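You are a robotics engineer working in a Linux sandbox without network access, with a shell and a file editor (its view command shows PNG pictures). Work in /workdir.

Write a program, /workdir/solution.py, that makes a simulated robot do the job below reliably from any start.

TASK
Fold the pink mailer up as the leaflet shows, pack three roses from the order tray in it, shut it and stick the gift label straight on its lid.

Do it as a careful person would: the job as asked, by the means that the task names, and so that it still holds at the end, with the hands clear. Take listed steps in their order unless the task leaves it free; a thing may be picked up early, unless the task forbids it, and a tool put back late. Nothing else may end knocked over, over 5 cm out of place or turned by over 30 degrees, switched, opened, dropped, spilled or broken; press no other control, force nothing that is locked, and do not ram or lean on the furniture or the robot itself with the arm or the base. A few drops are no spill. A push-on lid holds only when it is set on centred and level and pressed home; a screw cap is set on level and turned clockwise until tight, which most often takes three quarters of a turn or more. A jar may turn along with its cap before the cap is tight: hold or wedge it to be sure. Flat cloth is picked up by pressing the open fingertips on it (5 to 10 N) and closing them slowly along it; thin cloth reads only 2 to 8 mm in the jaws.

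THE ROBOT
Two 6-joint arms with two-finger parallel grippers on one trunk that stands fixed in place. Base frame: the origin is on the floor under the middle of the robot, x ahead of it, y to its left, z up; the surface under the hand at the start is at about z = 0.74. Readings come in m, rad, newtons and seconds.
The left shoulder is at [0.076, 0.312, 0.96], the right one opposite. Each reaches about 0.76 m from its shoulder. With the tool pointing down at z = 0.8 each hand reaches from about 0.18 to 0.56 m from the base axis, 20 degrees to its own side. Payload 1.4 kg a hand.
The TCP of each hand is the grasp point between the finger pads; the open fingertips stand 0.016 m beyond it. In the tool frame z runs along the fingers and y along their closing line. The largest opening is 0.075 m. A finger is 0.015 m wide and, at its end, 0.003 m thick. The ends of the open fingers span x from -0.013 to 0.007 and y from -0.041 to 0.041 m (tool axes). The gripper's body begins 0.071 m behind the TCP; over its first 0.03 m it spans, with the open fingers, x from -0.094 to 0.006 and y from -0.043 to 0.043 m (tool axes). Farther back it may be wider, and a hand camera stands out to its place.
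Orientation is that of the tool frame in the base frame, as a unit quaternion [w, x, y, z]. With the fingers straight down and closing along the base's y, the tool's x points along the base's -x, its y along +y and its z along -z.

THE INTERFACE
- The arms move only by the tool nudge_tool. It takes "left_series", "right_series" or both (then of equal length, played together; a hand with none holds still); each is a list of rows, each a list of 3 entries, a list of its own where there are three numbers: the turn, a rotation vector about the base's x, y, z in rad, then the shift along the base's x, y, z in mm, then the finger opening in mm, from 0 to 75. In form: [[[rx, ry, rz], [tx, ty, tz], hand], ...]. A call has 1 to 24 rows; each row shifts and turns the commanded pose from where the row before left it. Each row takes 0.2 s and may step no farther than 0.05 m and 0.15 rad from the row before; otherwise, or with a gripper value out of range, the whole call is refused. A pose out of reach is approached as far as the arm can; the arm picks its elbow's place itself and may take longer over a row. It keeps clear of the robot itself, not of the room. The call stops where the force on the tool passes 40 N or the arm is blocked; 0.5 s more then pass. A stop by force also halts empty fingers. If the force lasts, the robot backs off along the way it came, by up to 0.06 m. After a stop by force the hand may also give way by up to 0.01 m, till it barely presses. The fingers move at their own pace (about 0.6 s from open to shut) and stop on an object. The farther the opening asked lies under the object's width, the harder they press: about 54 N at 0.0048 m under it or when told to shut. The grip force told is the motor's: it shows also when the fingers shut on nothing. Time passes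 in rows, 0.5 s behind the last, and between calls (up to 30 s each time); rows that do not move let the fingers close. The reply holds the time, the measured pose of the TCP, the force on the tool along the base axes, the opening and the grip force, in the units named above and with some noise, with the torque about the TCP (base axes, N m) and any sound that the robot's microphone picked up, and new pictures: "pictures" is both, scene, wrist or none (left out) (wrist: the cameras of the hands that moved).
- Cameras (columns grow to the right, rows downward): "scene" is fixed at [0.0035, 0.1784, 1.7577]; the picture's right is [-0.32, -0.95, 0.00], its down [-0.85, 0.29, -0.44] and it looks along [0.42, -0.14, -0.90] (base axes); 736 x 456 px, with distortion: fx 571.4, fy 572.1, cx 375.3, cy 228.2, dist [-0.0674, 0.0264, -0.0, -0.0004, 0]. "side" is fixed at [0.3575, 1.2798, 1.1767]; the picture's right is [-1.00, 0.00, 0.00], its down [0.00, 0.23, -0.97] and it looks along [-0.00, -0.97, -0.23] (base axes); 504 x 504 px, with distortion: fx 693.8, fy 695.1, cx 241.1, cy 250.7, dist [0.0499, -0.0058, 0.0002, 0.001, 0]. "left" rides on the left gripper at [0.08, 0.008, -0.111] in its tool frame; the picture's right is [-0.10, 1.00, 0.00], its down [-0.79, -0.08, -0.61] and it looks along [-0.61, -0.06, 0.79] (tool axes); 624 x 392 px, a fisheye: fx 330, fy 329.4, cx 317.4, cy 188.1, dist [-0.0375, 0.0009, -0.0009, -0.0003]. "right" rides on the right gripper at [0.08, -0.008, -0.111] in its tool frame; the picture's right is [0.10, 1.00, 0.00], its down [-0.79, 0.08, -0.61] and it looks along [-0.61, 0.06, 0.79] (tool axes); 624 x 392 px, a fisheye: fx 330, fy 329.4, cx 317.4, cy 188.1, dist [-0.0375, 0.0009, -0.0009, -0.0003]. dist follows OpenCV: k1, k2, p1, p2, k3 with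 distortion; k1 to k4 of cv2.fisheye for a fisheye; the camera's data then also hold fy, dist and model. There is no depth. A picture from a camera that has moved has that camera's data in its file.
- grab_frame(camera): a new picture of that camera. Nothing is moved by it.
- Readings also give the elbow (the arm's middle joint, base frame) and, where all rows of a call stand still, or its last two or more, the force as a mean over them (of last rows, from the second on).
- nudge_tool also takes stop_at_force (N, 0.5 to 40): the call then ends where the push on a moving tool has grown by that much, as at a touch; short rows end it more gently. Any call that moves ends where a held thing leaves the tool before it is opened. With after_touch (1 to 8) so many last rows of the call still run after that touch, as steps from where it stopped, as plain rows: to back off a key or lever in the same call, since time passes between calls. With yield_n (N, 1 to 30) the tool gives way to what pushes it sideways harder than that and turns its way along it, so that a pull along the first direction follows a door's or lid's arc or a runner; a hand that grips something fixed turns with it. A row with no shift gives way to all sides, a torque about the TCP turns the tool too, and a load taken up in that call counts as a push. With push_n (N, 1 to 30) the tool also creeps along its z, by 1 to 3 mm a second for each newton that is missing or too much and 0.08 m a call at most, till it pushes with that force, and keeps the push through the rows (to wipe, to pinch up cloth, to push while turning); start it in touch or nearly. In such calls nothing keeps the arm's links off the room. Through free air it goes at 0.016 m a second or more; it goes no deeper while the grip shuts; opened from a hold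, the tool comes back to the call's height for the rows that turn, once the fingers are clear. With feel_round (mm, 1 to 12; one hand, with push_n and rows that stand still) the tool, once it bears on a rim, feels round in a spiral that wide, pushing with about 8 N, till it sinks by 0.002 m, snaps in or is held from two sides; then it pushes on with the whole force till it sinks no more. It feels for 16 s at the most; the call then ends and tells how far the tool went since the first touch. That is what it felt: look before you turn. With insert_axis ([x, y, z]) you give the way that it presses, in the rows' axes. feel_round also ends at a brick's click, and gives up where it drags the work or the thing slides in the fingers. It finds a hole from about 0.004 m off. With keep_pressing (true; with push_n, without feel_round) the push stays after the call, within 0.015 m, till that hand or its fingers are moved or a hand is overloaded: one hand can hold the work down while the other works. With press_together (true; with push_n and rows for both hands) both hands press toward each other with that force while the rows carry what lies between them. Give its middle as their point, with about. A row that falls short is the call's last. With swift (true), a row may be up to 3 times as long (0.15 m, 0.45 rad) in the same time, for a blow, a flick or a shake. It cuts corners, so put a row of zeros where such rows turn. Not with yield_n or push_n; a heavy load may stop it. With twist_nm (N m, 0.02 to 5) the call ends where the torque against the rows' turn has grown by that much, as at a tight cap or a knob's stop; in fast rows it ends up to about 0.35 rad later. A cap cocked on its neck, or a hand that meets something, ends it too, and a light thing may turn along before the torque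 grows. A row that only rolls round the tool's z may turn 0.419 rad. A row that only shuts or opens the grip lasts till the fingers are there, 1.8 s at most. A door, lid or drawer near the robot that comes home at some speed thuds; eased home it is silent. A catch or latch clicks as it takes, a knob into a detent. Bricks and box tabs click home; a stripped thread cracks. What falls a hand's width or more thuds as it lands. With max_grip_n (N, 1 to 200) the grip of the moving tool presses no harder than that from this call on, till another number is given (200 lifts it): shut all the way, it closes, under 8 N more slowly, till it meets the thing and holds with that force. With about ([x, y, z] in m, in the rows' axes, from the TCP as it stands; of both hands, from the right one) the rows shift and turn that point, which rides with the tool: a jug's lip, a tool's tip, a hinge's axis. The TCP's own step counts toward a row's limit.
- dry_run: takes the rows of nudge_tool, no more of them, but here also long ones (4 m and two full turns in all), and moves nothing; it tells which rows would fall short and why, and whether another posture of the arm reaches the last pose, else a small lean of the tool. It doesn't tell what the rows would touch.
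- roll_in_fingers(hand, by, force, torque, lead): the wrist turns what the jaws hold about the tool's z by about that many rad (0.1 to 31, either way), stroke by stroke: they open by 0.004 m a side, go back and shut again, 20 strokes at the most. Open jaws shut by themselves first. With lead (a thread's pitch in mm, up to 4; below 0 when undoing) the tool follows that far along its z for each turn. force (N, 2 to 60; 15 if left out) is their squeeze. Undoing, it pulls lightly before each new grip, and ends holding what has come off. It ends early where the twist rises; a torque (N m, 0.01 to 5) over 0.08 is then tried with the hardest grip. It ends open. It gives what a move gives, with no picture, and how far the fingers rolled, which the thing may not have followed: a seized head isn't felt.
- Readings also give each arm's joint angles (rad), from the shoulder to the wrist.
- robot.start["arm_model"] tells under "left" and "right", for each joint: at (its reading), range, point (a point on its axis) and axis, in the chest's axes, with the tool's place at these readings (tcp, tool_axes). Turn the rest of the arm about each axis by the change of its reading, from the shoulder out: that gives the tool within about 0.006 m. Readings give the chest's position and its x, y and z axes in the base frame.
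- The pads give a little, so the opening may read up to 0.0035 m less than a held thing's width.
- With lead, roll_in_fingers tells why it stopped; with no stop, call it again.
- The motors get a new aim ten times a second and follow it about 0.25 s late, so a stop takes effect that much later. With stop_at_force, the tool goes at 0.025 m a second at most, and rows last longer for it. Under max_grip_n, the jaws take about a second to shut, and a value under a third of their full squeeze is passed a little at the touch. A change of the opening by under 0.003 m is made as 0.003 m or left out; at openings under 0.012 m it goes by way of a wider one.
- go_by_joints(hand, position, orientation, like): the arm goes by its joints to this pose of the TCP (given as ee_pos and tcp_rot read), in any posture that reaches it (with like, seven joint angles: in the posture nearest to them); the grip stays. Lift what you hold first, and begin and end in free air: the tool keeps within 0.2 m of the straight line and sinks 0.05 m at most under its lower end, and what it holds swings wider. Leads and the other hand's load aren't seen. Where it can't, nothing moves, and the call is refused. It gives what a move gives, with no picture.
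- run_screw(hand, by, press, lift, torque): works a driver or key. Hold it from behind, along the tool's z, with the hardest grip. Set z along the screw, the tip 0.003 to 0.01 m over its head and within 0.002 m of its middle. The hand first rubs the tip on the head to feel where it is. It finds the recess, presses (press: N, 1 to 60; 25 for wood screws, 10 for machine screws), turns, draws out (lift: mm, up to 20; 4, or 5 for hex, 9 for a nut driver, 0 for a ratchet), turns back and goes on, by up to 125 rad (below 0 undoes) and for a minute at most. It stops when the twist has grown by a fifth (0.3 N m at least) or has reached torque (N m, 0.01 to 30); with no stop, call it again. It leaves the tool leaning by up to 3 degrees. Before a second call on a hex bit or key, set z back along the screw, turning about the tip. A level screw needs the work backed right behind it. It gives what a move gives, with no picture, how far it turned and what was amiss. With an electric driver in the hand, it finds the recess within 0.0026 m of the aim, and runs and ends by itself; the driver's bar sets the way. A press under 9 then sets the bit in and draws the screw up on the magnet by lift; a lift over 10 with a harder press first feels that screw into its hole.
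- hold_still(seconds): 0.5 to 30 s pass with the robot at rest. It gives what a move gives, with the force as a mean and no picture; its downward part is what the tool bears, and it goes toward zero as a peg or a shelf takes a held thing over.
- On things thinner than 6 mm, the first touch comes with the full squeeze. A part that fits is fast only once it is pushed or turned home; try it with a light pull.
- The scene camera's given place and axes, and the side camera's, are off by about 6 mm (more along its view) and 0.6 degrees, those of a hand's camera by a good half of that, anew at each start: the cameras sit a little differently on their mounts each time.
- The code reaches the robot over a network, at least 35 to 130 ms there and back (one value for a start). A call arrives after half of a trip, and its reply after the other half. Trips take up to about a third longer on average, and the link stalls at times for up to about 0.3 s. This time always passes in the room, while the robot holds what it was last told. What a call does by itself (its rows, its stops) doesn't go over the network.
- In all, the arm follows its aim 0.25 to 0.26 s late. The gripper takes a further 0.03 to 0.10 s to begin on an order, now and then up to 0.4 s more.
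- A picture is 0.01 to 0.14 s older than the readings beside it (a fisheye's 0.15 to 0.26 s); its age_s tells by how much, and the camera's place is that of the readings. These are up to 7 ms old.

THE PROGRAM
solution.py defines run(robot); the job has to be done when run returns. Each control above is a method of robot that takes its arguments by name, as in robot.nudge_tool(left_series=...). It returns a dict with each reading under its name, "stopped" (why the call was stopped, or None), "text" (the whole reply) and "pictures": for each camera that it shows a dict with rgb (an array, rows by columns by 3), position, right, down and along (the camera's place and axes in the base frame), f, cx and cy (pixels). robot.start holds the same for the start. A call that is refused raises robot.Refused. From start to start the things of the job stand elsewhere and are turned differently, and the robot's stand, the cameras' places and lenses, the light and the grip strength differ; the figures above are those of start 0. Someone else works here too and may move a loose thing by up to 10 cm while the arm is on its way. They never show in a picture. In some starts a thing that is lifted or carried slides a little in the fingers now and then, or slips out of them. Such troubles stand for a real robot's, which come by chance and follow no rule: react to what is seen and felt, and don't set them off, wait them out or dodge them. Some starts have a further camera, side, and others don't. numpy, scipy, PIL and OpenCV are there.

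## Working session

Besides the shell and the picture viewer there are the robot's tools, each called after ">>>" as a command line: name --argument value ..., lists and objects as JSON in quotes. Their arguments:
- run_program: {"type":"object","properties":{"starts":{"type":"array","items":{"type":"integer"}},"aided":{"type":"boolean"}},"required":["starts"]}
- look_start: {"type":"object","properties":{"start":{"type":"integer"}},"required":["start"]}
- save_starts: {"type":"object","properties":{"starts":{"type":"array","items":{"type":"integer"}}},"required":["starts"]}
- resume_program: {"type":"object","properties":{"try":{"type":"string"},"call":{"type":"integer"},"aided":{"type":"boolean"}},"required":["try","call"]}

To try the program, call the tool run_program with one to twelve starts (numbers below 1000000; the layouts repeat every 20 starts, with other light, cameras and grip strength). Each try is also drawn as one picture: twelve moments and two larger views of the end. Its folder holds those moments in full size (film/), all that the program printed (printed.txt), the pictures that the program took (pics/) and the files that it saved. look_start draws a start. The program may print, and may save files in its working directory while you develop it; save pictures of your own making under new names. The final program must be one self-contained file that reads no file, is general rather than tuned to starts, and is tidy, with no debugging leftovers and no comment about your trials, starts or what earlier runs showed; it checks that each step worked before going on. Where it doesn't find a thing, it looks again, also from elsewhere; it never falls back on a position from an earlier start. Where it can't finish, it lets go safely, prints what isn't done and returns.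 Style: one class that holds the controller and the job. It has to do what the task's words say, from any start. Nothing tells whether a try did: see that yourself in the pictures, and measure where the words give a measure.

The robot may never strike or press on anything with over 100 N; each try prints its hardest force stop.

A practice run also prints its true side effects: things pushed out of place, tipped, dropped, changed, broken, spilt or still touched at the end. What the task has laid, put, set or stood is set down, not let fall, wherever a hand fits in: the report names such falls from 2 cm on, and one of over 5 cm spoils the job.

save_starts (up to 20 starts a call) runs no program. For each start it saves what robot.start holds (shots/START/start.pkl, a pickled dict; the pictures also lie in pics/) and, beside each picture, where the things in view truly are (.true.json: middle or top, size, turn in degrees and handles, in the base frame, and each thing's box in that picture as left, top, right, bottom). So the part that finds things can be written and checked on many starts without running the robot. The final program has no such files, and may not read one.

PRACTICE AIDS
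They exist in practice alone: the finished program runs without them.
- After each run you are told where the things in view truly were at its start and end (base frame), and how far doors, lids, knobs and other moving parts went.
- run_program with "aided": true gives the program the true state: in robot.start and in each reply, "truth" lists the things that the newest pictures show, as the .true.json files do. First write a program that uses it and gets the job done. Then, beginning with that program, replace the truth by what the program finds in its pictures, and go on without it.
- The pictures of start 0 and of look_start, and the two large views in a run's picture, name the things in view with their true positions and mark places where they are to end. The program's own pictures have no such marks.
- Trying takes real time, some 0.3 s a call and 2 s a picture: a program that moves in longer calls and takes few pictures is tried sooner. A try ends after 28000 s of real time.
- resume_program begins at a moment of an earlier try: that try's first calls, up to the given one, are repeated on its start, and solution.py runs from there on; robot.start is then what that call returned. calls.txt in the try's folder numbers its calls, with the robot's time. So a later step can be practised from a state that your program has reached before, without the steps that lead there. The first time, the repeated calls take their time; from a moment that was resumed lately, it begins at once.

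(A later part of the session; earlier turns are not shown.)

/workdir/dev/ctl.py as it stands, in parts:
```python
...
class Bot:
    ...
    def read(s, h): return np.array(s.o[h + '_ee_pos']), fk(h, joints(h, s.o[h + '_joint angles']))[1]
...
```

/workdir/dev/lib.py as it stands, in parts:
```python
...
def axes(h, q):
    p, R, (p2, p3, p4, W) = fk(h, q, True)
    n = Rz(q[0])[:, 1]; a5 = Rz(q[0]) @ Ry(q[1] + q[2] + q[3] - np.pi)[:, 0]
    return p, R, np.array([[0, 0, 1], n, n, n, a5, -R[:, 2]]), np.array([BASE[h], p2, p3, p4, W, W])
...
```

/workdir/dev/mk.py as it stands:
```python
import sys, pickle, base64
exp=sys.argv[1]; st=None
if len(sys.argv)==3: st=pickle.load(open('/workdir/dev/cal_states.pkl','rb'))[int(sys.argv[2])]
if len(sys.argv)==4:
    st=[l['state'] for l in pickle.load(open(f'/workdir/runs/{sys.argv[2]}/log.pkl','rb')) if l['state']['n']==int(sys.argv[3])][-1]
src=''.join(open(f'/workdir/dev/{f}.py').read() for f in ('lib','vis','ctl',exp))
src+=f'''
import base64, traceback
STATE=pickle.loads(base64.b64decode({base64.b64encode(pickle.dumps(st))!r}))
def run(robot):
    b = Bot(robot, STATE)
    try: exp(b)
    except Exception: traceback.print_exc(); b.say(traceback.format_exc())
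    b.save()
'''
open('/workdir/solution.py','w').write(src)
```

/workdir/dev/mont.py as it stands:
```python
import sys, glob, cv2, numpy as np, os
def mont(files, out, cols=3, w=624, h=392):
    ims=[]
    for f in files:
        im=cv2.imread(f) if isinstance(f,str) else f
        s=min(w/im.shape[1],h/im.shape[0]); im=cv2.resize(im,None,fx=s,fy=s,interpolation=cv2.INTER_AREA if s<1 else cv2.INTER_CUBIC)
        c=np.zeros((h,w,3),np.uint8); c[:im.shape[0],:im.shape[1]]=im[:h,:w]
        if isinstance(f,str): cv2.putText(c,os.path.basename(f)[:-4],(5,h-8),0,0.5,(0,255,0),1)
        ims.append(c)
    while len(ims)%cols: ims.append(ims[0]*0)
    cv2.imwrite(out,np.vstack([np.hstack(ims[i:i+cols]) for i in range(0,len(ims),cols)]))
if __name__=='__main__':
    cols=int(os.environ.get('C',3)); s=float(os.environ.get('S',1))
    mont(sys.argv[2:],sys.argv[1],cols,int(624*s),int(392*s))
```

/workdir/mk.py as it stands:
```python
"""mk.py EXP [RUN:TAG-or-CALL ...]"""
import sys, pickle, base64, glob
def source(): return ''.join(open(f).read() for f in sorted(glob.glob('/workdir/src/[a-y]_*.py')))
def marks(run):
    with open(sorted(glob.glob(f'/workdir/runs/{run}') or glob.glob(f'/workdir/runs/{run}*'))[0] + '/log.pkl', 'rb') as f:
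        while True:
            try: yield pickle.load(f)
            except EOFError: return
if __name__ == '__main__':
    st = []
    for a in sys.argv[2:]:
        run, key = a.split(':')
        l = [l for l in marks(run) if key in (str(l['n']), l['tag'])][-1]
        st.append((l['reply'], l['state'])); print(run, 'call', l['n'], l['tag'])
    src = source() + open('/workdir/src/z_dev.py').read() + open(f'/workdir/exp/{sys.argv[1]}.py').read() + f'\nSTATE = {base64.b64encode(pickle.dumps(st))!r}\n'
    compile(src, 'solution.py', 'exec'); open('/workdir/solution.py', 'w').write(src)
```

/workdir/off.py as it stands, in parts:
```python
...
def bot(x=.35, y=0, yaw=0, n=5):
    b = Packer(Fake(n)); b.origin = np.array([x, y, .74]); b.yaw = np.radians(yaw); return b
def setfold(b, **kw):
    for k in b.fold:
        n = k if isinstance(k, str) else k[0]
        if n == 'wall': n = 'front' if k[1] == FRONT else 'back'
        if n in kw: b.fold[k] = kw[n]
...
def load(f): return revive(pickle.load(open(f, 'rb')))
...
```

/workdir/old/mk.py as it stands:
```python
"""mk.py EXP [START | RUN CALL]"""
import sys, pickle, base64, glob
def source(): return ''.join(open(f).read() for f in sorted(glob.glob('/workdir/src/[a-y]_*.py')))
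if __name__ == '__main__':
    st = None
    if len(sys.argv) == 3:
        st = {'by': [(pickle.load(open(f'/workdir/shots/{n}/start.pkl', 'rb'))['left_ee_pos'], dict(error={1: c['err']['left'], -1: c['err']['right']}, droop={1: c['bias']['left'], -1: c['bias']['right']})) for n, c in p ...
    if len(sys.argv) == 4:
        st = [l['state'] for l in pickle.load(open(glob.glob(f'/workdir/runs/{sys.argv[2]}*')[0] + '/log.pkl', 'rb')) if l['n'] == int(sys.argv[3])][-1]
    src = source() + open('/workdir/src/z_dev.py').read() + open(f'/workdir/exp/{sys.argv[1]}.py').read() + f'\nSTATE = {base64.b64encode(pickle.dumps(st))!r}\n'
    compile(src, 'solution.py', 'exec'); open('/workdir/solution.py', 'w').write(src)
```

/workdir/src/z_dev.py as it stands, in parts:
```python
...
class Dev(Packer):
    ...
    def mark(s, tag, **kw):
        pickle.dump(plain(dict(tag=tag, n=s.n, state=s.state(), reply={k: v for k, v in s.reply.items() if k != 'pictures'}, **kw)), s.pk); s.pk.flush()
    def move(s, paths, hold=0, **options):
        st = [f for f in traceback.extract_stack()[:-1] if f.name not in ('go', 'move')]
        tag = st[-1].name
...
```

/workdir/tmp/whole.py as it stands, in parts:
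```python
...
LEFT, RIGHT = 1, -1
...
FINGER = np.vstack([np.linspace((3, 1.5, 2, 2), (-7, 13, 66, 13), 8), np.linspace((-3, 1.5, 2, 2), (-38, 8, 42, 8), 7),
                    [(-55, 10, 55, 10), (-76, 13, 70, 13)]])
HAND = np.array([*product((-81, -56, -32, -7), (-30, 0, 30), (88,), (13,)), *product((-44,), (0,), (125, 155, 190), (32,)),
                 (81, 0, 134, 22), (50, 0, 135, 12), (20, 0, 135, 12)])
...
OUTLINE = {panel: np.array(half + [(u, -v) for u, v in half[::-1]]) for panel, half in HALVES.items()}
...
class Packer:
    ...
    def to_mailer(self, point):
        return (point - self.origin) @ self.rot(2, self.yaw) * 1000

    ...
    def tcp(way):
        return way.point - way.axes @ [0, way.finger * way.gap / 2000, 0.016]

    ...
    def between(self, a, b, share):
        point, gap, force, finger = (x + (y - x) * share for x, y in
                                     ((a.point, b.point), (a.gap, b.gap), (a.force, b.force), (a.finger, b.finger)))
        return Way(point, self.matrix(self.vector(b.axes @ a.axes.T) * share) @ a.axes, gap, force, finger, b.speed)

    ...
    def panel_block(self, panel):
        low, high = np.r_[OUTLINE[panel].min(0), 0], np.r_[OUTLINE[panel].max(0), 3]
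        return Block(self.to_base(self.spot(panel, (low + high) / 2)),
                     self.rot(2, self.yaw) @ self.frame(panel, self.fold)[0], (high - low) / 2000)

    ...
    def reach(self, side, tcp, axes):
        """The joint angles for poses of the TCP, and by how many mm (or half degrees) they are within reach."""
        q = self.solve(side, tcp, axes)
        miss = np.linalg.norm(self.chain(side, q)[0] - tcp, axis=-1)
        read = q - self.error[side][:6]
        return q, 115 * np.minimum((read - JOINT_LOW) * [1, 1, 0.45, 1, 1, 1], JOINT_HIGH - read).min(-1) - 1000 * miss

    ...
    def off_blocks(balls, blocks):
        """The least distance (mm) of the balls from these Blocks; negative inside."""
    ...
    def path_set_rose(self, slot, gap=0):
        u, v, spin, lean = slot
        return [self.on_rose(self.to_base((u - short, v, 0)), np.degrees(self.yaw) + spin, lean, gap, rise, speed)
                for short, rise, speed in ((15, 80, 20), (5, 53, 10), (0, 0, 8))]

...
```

```bash
cd /workdir && python3 - <<'EOF'
s=open('src/z_dev.py').read()
s=s.replace("s.pk); s.pk.flush()\n","s.pk); s.pk.flush()\n        if s.pk.tell() > 25e6: s.pk = open(f'log{s.n:04}.pkl', 'wb')\n")
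open('src/z_dev.py','w').write(s)
s=open('mk.py').read()
a=s.index("    with open(sorted"); b=s.index("if __name__")
s=s[:a]+"""    for name in sorted(glob.glob(sorted(glob.glob(f'/workdir/runs/{run}') or glob.glob(f'/workdir/runs/{run}*'))[0] + '/log*.pkl')):
        with open(name, 'rb') as f:
            while True:
                try: yield pickle.load(f)
                except EOFError: break
"""+s[b:]
open('mk.py','w').write(s)
EOF
for r in runs/086*; do sed -n '/===== fold_mailer/,$p' $r/log.txt | grep -m1 '^place'; done
cat > tmp/t.py <<'EOF'
from off import *
B=[bot(*p) for p in [(.38,-.1,12),(.38,-.08,0),(.4,-.05,-10)]]
b=B[0]; setfold(b,front=90,back=90,ear=90,outer=90,top=80,inner=99)
blocks=[b.panel_block(p) for p in OUTLINE if p!='base']
F=FINGER+[0,25,0,0]; H=np.vstack([F,F*[1,-1,1,1],HAND])/1000
def hand(w): return b.tcp(w)+(H[:,:3]*[1,1,-1]+[0,0,.016])@w.axes.T,H[:,3]
S=(-120,-105,-90,-75,-60,-45,-30,-15,0,15,30,60,90)
print('    ',*(f'{s:4}' for s in S))
for u,v in [(25,0),(25,-30),(25,30),(-15,0),(-5,-40),(-5,40),(10,-40),(-15,-40)]:
    print(u,v)
    for lean in (0,10,20,30,45):
        row=[]
        for spin in S:
            slot=(u,v,spin,lean); c=min(b.off_blocks(hand(w),blocks) for w in b.path_set_rose(slot)[1:])
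            sp=np.median([x.reach(LEFT,x.tcp(w:=x.path_set_rose(slot)[-1]),w.axes)[1] for x in B[:5]])
            row.append(f'{c:3.0f}' + (' ' if sp>15 else '*'))
        print(f'  {lean:2}',*row)
EOF
./py tmp/t.py
```

```text
place [377,-9,-4] [395,-10,6] [323,8]
place [364,-144,-1] [379,-112,15] [810,14]
place [360,-86,-2] [378,-86,14] [417,10]
place [371,-50,-3] [390,-49,9] [324,9]
place [448,-96,-23] [408,-78,-1] [3085,18]
place [370,-69,-2] [387,-68,10] [324,8]
place [396,92,3] None [21,1]
place [426,23,-2] None [0,0]
place [415,-38,-2] None [0,0]
place [360,-19,0] [385,-23,12] [324,10]
place [365,45,5] [377,36,15] [371,7]
place [367,-74,6] [374,-76,16] [302,6]
     -120 -105  -90  -75  -60  -45  -30  -15    0   15   30   60   90
25 0
   0 -14* -17* -13* -14* -23* -31* -32* -31* -29* -31* -32* -24  -14*
  10 -12  -22  -14  -14  -14  -17  -20  -22  -23  -22  -20  -14  -14*
  20 -17  -21  -14  -14  -12  -12  -14  -14  -10  -14  -14  -12* -14*
  30 -32  -19  -14  -13  -14  -11  -10  -14  -13  -14  -10  -14* -13*
  45 -31  -23  -14  -14  -12  -14  -13   -5    5   -5  -13  -12* -14*
25 -30
   0 -14* -17* -13* -14* -24* -31* -32* -31* -29* -31* -32* -24* -13*
  10 -12* -22* -14* -14* -14* -17* -20* -22* -23* -22* -20* -14* -13*
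  20 -17* -21  -14  -14  -12  -12  -14  -14  -10  -14  -14* -12* -13*
  30 -32  -22  -14  -13  -14  -11  -10  -14  -13  -14  -10* -14* -13*
  45 -31  -30  -14  -14  -15  -14  -13   -5    3   -5  -13* -12* -14*
25 30
   0 -13  -17  -13* -14* -24* -31* -32* -31* -30* -31  -32  -24  -13*
  10 -12  -14  -13  -14  -14  -17  -20  -22  -23  -22  -20  -14  -13*
  20 -17  -14  -14  -14  -12  -12  -14  -14  -10  -14  -14  -12  -13*
  30 -27  -15  -13  -13  -14  -11  -10  -14  -13  -14  -10  -14* -13*
  45 -30  -21  -13  -14  -12  -14  -13   -5    3   -5  -13  -15* -13*
-15 0
   0  -7   -7   -4*  -3* -13* -14* -10* -13* -14  -13  -10  -13   -4*
  10  -8   -4   -4   -5   -8  -14  -13  -13   -7  -13  -13   -8*  -4*
  20 -16   -2   -4   -6   -5   -5   -5   -0    8   -0   -5   -5*  -4*
  30 -22   -1   -4   -7   -7   -5   -3    2    9    2   -3   -7*  -4*
  45 -20    1   -7  -10   -9   -8  -11   -6   -2   -6  -11   -9*  -7*
-5 -40
   0  -8*  -5*   1* -10* -11* -12* -14* -13* -13* -14* -14* -14    6*
  10 -18*   2*   6*  -8* -13* -14* -11* -14* -14* -14* -11* -13*   6*
  20 -21    3    5   -4  -12  -14  -14  -10   -2  -10  -14* -12*   5*
  30 -20    0    4   -1   -5   -5   -3    2   -3   -6   -7*  -5*   4*
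  45 -23  -10   -5  -10   -5   -5   -4   -1   -5  -10  -10*  -9*  -1*
-5 40
   0  -8    1    6  -10  -14  -12  -14  -14  -13  -13  -14  -11    1*
  10 -14    4    6   -8  -13  -14  -11  -14  -14  -14  -11  -13    6*
  20  -2    3    5   -4  -12  -14  -14  -10   -2  -10  -14  -12*   5*
  30  -2    1    4   -1   -5   -6   -7   -6   -3    2   -3   -5*   4*
  45 -10   -7   -1   -7   -9  -11  -10  -10   -5   -1   -4   -5*  -5*
10 -40
   0 -23*  -7*  -9* -12* -13* -16* -22* -26* -27* -26* -22* -13*  -9*
  10 -19*  -9*  -9* -14* -14* -14* -12* -13*  -9* -13* -12* -14*  -9*
  20 -12* -12   -9  -11  -14  -10  -10  -14  -13  -14  -10* -14*  -9*
  30 -17  -15   -8  -13  -14  -14  -13  -12   -3  -12  -13* -14*  -9*
  45 -29  -17   -8  -10  -14   -4    2    3   -5  -10  -10*  -9*  -9*
-15 -40
   0  -7*  -7*  -4*  -5* -13* -14* -10* -13* -14* -13* -10* -13   -4*
  10  -8*  -4   -4   -5   -8  -14  -13  -13   -7  -13* -13*  -8*  -4*
  20 -16   -2   -4   -6   -5   -5   -5   -1   -2   -3   -5   -5*  -4*
  30 -22   -1   -4   -7   -7   -5   -3    2   -3   -6   -7   -7*  -4*
  45 -23  -10   -7  -10   -9   -8  -11   -6   -5  -10  -11*  -9*  -7*
```

```bash
cd /workdir && cat > tmp/t.py <<'EOF'
from off import *
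from scipy.optimize import differential_evolution
b=bot(.38,-.08,5); setfold(b,front=90,back=90,ear=90,outer=90,top=80,inner=99)
blocks=[b.panel_block(p) for p in OUTLINE if p!='base' and p[0] not in('ear','outer')]
F=FINGER+[0,24,0,0]; H=np.vstack([F,F*[1,-1,1,1],HAND])/1000
def hand(w): return b.tcp(w)+(H[:,:3]*[1,1,-1]+[0,0,.016])@w.axes.T,H[:,3]
def parts(S):
    out={}
    for i,s in enumerate(S):
        W=b.path_set_rose(s); W=[W[1],b.between(W[1],W[2],.5),W[2]]
        c=np.array([hand(w)[0] for w in W]); r=H[:,3]
        out[i,'box']=b.off_blocks((c,r),blocks).min()
        out[i,'wall']=min(s[0]+48-22,51-22-s[0],71-22-abs(s[1]))+1
        P=b.to_mailer(c).reshape(-1,3); R=np.tile(r,3)*1000
        for j in range(i):
            d=np.hypot(P[:,0]-S[j][0],P[:,1]-S[j][1])-22; z=P[:,2]-52
            out[i,j,'finger']=(np.hypot(np.maximum(d,0),np.maximum(z,0))+np.minimum(np.maximum(d,z),0)-R).min()
            out[i,j,'rose']=np.hypot(s[0]-S[j][0],s[1]-S[j][1])-44
    return out
def show(S): print(np.round(S).tolist(),{k:round(float(v),1) for k,v in parts(S).items()})
show([(25,0,0,45),(-3,-43,-115,25),(-3,43,-65,25)])
show([(25,0,0,45),(-4,-44,-95,20),(-4,44,-90,20)])
for bounds in ([[(10,28),(-15,15),(-10,10),(30,50)],[(-20,10),(-48,-30),(-110,-70),(15,32)],[(-20,10),(30,48),(-110,-70),(10,32)]],
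               [[(-20,10),(-48,-30),(-110,-70),(15,32)],[(10,28),(-15,15),(-10,10),(30,50)],[(-20,10),(30,48),(-110,-70),(10,32)]],
               [[(10,28),(-45,-10),(-10,10),(30,50)],[(10,28),(10,45),(-10,10),(30,50)],[(-24,0),(-15,15),(-10,10),(15,35)]],
               [[(10,28),(-45,-10),(-10,10),(30,50)],[(-24,0),(-20,10),(-10,10),(15,35)],[(-20,10),(30,48),(-110,-70),(10,32)]],
               [[(-20,10),(-48,-30),(-110,-70),(15,32)],[(-20,15),(-10,10),(-110,-70),(15,32)],[(-20,10),(30,48),(-110,-70),(10,32)]]):
    bd=np.array(bounds,float).reshape(-1,2); rng=np.random.default_rng(0)
    f=lambda x:np.log(sum(np.exp(-v/1.5) for v in parts(x.reshape(3,4)).values()))
    x=bd.mean(1); fx=f(x)
    for k in range(1500):
        y=np.clip(x+rng.normal(size=12)*(bd[:,1]-bd[:,0])*.2*.998**k*(rng.random(12)<.3),*bd.T); fy=f(y)
        if fy<fx: x,fx=y,fy
    show(x.reshape(3,4))
EOF
./py tmp/t.py
```

```text
[[25, 0, 0, 45], [-3, -43, -115, 25], [-3, 43, -65, 25]] {(0, 'box'): 4.6, (0, 'wall'): 5.0, (1, 'box'): -21.3, (1, 'wall'): 7.0, (1, 0, 'finger'): 15.0, (1, 0, 'rose'): 7.3, (2, 'box'): -7.8, (2, 'wall'): 7.0, (2, 0, 'finger'): 17.2, (2, 0, 'rose'): 7.3, (2, 1, 'finger'): 36.6, (2, 1, 'rose'): 42.0}
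[[25, 0, 0, 45], [-4, -44, -95, 20], [-4, 44, -90, 20]] {(0, 'box'): 4.6, (0, 'wall'): 5.0, (1, 'box'): 5.2, (1, 'wall'): 6.0, (1, 0, 'finger'): 6.2, (1, 0, 'rose'): 8.7, (2, 'box'): 6.5, (2, 'wall'): 6.0, (2, 0, 'finger'): 2.8, (2, 0, 'rose'): 8.7, (2, 1, 'finger'): 47.9, (2, 1, 'rose'): 44.0}
[[22.0, -1.0, -0.0, 50.0], [-8.0, -43.0, -104.0, 26.0], [-4.0, 43.0, -90.0, 32.0]] {(0, 'box'): 14.2, (0, 'wall'): 7.5, (1, 'box'): 6.2, (1, 'wall'): 6.8, (1, 0, 'finger'): 7.4, (1, 0, 'rose'): 8.2, (2, 'box'): 6.0, (2, 'wall'): 6.8, (2, 0, 'finger'): 8.1, (2, 0, 'rose'): 7.3, (2, 1, 'finger'): 53.2, (2, 1, 'rose'): 42.6}
[[-10.0, -48.0, -105.0, 31.0], [26.0, 14.0, -10.0, 50.0], [-7.0, 48.0, -77.0, 24.0]] {(0, 'box'): 5.2, (0, 'wall'): 2.0, (1, 'box'): 5.2, (1, 'wall'): 4.2, (1, 0, 'finger'): 1.9, (1, 0, 'rose'): 27.2, (2, 'box'): 1.5, (2, 'wall'): 2.2, (2, 0, 'finger'): 49.1, (2, 0, 'rose'): 51.9, (2, 1, 'finger'): 1.9, (2, 1, 'rose'): 3.6}
[[25.0, -34.0, -10.0, 50.0], [21.0, 34.0, 10.0, 50.0], [-21.0, -12.0, 0.0, 26.0]] {(0, 'box'): 6.3, (0, 'wall'): 5.4, (1, 'box'): 6.2, (1, 'wall'): 9.3, (1, 0, 'finger'): 6.6, (1, 0, 'rose'): 23.2, (2, 'box'): 6.7, (2, 'wall'): 6.1, (2, 0, 'finger'): 7.5, (2, 0, 'rose'): 6.3, (2, 1, 'finger'): 6.7, (2, 1, 'rose'): 17.7}
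[[24.0, -30.0, -8.0, 50.0], [-21.0, -8.0, -3.0, 22.0], [-4.0, 42.0, -90.0, 28.0]] {(0, 'box'): 7.8, (0, 'wall'): 5.8, (1, 'box'): 7.3, (1, 'wall'): 6.3, (1, 0, 'finger'): 6.8, (1, 0, 'rose'): 6.5, (2, 'box'): 6.2, (2, 'wall'): 8.3, (2, 0, 'finger'): 32.7, (2, 0, 'rose'): 33.4, (2, 1, 'finger'): 13.0, (2, 1, 'rose'): 8.1}
[[-4.0, -47.0, -90.0, 17.0], [-7.0, -0.0, -99.0, 19.0], [-5.0, 47.0, -95.0, 13.0]] {(0, 'box'): 6.8, (0, 'wall'): 3.0, (1, 'box'): 6.8, (1, 'wall'): 20.5, (1, 0, 'finger'): 10.1, (1, 0, 'rose'): 3.0, (2, 'box'): 7.2, (2, 'wall'): 3.0, (2, 0, 'finger'): 40.5, (2, 0, 'rose'): 50.0, (2, 1, 'finger'): 11.5, (2, 1, 'rose'): 3.0}
```

```bash
cd /workdir && for r in 45 49; do echo == $r; sed -n '/===== pack_roses/,$p' runs/086_start$r/log.txt | grep -v 'settle' | tail -42 | cut -c1-170; done; echo == 47; sed -n '/===== shut_mailer/,$p' runs/086_start47/log.txt | cut -c1-150
```

```text
== 45
place [410,-52,11] [371,-7,-1] [12042,51]
494 hold_down l [-19,85,39] d=[2,1,1] F=[-1,2,5] g=8.7 
495 slide l [-33,135,39] d=[0,-3,0] F=[1,-4,0] g=8.7 box=[-32,48,-12] lwt=80
496 hold_down l [-11,78,45] d=[9,-3,6] F=[-5,2,11] g=8.7 box=[5,-5,0] tilt=6
497 travel lwt=81
502 LOOK make_room box=[5,-5,1] => ok 0.04/0 l=-18 tilt=-0 [-5,2,1]
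503 travel box=[-5,2,0]
504 play r [74,-108,110] d=[-1,0,-4] F=[1,-1,2] g=50.2 
506 grip r [74,-107,116] d=[0,1,1] F=[-6,-1,0] g=2.3 rlw=-1
508 bend_wing r [56,-101,122] d=[0,0,1] F=[-6,0,-2] g=2.3 l=-13 rlw=38
509 release r [41,-147,187] d=[-1,-1,2] F=[0,1,-2] g=30.0 bw=90 l=-12 rlw=37
510 travel box=[-4,2,0] lift=1 tilt=5
515 LOOK bend_wing  => ok 0.04/0 l=-21 llw=102 rlw=35 tilt=-0 [-4,1,0]
516 travel lift=0
518 play r [62,-46,114] d=[-6,-6,7] F=[-7,-6,6] g=7.2 box=[0,5,0] l=0 llw=97 rlw=172
520 pinch_wing r [72,-171,107] d=[1,-1,1] F=[-5,3,2] g=70.3 bw=89 l=-8 llw=96 rlw=98
521 travel lift=1 riw=98 tilt=4
526 LOOK pinch_wing  => ok 0.05/0 l=-14 rlw=97 [-4,1,0]
place [384,-9,-1] [368,-41,-12] [5157,486]
528 hold_down l [-19,85,46] d=[2,1,3] F=[-4,2,5] g=8.7 box=[-3,1,0] lift=0 tilt=6
529 slide l [-13,55,45] d=[7,1,2] F=[-4,4,3] g=8.7 box=[-12,-30,-10] tilt=5
530 hold_down l [-14,85,46] d=[0,-1,0] F=[-5,1,11] g=8.7 box=[3,4,1] lift=1 tilt=6
536 LOOK make_room lift=0 => BAD 0.08/60 l=-14 tilt=-0 [3,4,1]
537 travel box=[3,3,1]
541 travel box=[4,4,1]
542 LOOK make_room  => ok 0.07/0 bw=88 l=-12 tk=59 llw=106 rlw=97 tilt=-0 [-4,0,0]
543 release l [-54,85,103] d=[0,1,-4] F=[2,0,-2] g=27.7 l=-6 liw=98 tilt=0
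549 LOOK shut_mailer  => BAD 0.11/60 l=-12 llw=106 [-4,0,0]
550 travel box=[-3,0,0] rlw=97
553 travel box=[-4,0,0] bw=90 l=-7
554 LOOK shut_mailer  => ok 0.07/0 bw=88 l=-2 tk=55 llw=127 rlw=97 [-2,1,0]
555 travel box=[-1,1,0] bw=89 l=-6
556 play l [1,84,70] d=[1,-2,1] F=[1,0,1] g=0.0 
557 press l [-2,84,60] d=[-2,-2,-1] F=[0,0,15] g=0.0 
563 LOOK shut_lid  => ok 0.06/0 l=-1 llw=127 [-4,-2,0]
566 play r [43,-9,154] d=[0,-1,-1] F=[-7,-4,-1] g=0.0 bw=91 l=40
572 LOOK lower_lid  => BAD 0.12/60 l=-1 tk=55 llw=127 [-4,-2,0]
577 LOOK lower_lid  => BAD 0.30/60 bw=88 l=-1 tk=55 llw=127 rlw=97 [-4,-2,0]
EXC Failed('the mailer is not seen as it should be') ['shut_mailer:1662', 'shut_lid:1640', 'lower_lid:1635', 'look:1027']
579 release l [-15,111,112] d=[2,-2,1] F=[1,-1,-2] g=20.1 box=[-7,-5,1] l=39
580 travel l=38
end t 1244.2 cpu 150
== 49
578 release l [-65,84,90] d=[-1,-1,-2] F=[3,-2,0] g=27.6 box=[-1,0,1] liw=97
579 travel box=[-2,0,0] fw=89
584 LOOK shut_mailer  => ok 0.02/0 [0,1,1]
585 travel fw=90
586 play l [-3,81,68] d=[-3,-4,-1] F=[0,1,2] g=0.0 
588 press l [-1,90,59] d=[-1,5,-2] F=[-3,1,15] g=0.0 
594 LOOK shut_lid  => ok 0.03/0 [-2,0,1]
597 play r [34,-9,155] d=[0,-1,1] F=[-5,-2,-1] g=0.0 bw=91 l=42
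603 LOOK lower_lid  => ok 0.04/0 l=41 tk=59 [-2,0,1]
606 play r [-2,-10,109] d=[3,-2,1] F=[0,-1,-2] g=59.5 box=[6,0,5] fw=91 l=53 tk=47
607 press_lid_home r [-62,-27,41] d=[-26,-19,-18] F=[-1,0,2] g=0.0 l=84 label=[101,-319,75,39,0] tk=64
608 release r [-40,-39,122] d=[-4,4,2] F=[-1,0,-3] g=0.0 box=[6,1,5] bw=89 fw=89 l=52 tk=54
609 release l [-12,109,96] d=[1,3,-2] F=[4,-1,-1] g=0.0 bw=90
610 travel box=[5,0,5] fw=91 riw=98
611 travel box=[6,-1,5] fw=89 l=50
616 LOOK shut_lid  => ok 0.02/0 l=50 tk=56 [-1,0,0]
617 travel box=[-1,1,0] fw=91 l=51
618 play l [0,86,69] d=[0,1,0] F=[0,1,2] g=0.0 
619 press l [-1,85,61] d=[-1,-1,0] F=[-1,2,16] g=0.0 
625 LOOK shut_lid  => ok 0.02/0 [-1,0,0]
628 play r [-1,-9,110] d=[1,-1,1] F=[-1,-1,-2] g=59.8 box=[7,-1,5] bw=91 l=52 tk=46
629 press_lid_home r [-63,-25,42] d=[-27,-17,-17] F=[0,0,3] g=0.0 l=85 label=[66,-326,75,34,0] tk=62
630 release r [-40,-40,122] d=[-4,3,2] F=[-1,1,-3] g=0.0 bw=89 fw=92 l=52 tk=54
631 release l [-11,107,96] d=[0,0,-2] F=[4,-1,-2] g=0.0 
632 travel bw=90 fw=91
633 travel fw=92
638 LOOK shut_lid  => ok 0.01/0 l=51 tk=56 [-1,1,1]
640 travel fw=91
641 play l [-2,86,67] d=[-2,0,-2] F=[1,0,2] g=0.0 
642 press l [-2,84,61] d=[-2,-2,0] F=[-2,3,17] g=0.0 
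648 LOOK shut_lid  => ok 0.02/0 [-1,0,1]
651 play r [-4,-8,110] d=[-2,0,1] F=[0,-1,-2] g=59.5 box=[6,-1,4] bw=92 tk=48
652 press_lid_home r [-64,-22,41] d=[-28,-14,-18] F=[-1,1,2] g=0.0 l=84 label=[33,-329,75,31,0] tk=64
653 release r [-40,-39,122] d=[-4,4,2] F=[0,0,-2] g=0.0 box=[6,-2,4] bw=90 fw=90 l=52 tk=54
654 release l [-11,107,97] d=[0,0,-2] F=[5,-2,-1] g=0.0 bw=91
655 travel box=[6,-1,4] bw=88 fw=91
656 travel box=[6,-2,4] fw=90 l=54
661 LOOK shut_lid  => ok 0.01/0 l=51 tk=55 [-1,0,0]
EXC Failed('the lid does not stay shut') ['shut_mailer:1662']
662 travel box=[0,0,0] bw=90 fw=91 l=52
663 travel box=[-1,0,1] fw=93
end t 1306.6 cpu 100
== 47
===== shut_mailer 605 1189.6
611 LOOK stick_label  => ok 0.02/0 llw=91 [-2,1,0]
612 travel fw=89
616 play r [110,-320,77] d=[0,-1,1] F=[-3,2,1] g=24.1 
617 take_label r [113,-321,84] d=[2,-2,3] F=[0,-2,0] g=0.2 label=[139,-311,84,14,2]
618 take_label r [123,-317,155] d=[0,-1,0] F=[0,0,-4] g=0.2 label=[142,-308,138,15,43]
619 travel label=[1,-15,102,0,43]
620 travel label=[1,-15,103,0,44]
622 label seen (array([  5.1, -15. ,  55.5]), np.float64(-3.5)) 0.2 label=[1,-15,102,-2,44] [1,-15,102,-2,44]
623 aim_label r [-22,-25,117] d=[-1,-3,-3] F=[0,1,4] g=0.2 label=[-2,-18,102,1,44]
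624 travel label=[-2,-18,103,1,44]
626 label seen (array([  3.6, -20. ,  56.7]), np.float64(2.0)) 0.2  [-2,-18,103,1,44]
627 stick_label r [-23,-21,74] d=[4,2,5] F=[0,-1,-1] g=0.2 label=[4,-14,72,1,16]
628 travel label=[3,-15,71,1,12]
629 play l [22,-18,71] d=[0,0,8] F=[-1,1,10] g=24.1 label=[3,-15,69,1,10]
630 stick_label r [-64,-17,77] d=[7,6,1] F=[1,0,0] g=12.4 label=[-1,-15,63,7,9]
631 travel label=[-1,-15,63,7,8]
632 stick_label l [23,-19,83] d=[1,-1,12] F=[-5,1,-1] g=24.4 label=[0,-16,58,7,3]
633 stick_label l [2,-16,70] d=[0,2,-1] F=[-7,4,1] g=24.4 
634 stick_label l [-13,-18,72] d=[0,0,1] F=[-8,4,0] g=24.4 
635 stick_label l [-31,-19,70] d=[-3,-1,-1] F=[-6,4,0] g=24.4 l=91 label=[-1,-16,58,7,3]
636 release l [-29,0,117] d=[1,0,5] F=[2,-1,-1] g=24.4 
639 label seen (array([  6., -16.,  58.]), np.float64(6.5)) 0.22  [-1,-16,58,7,3]
642 label seen (array([  6., -17.,  58.]), np.float64(6.5)) 0.22  [-1,-16,58,7,3]
EXC Failed('the label is not seen straight on the lid') ['stick_label:1726']
643 release l [0,35,202] d=[0,0,0] F=[-8,3,-2] g=19.9 bw=92
645 travel bw=91
end t 1289.5 cpu 102
```

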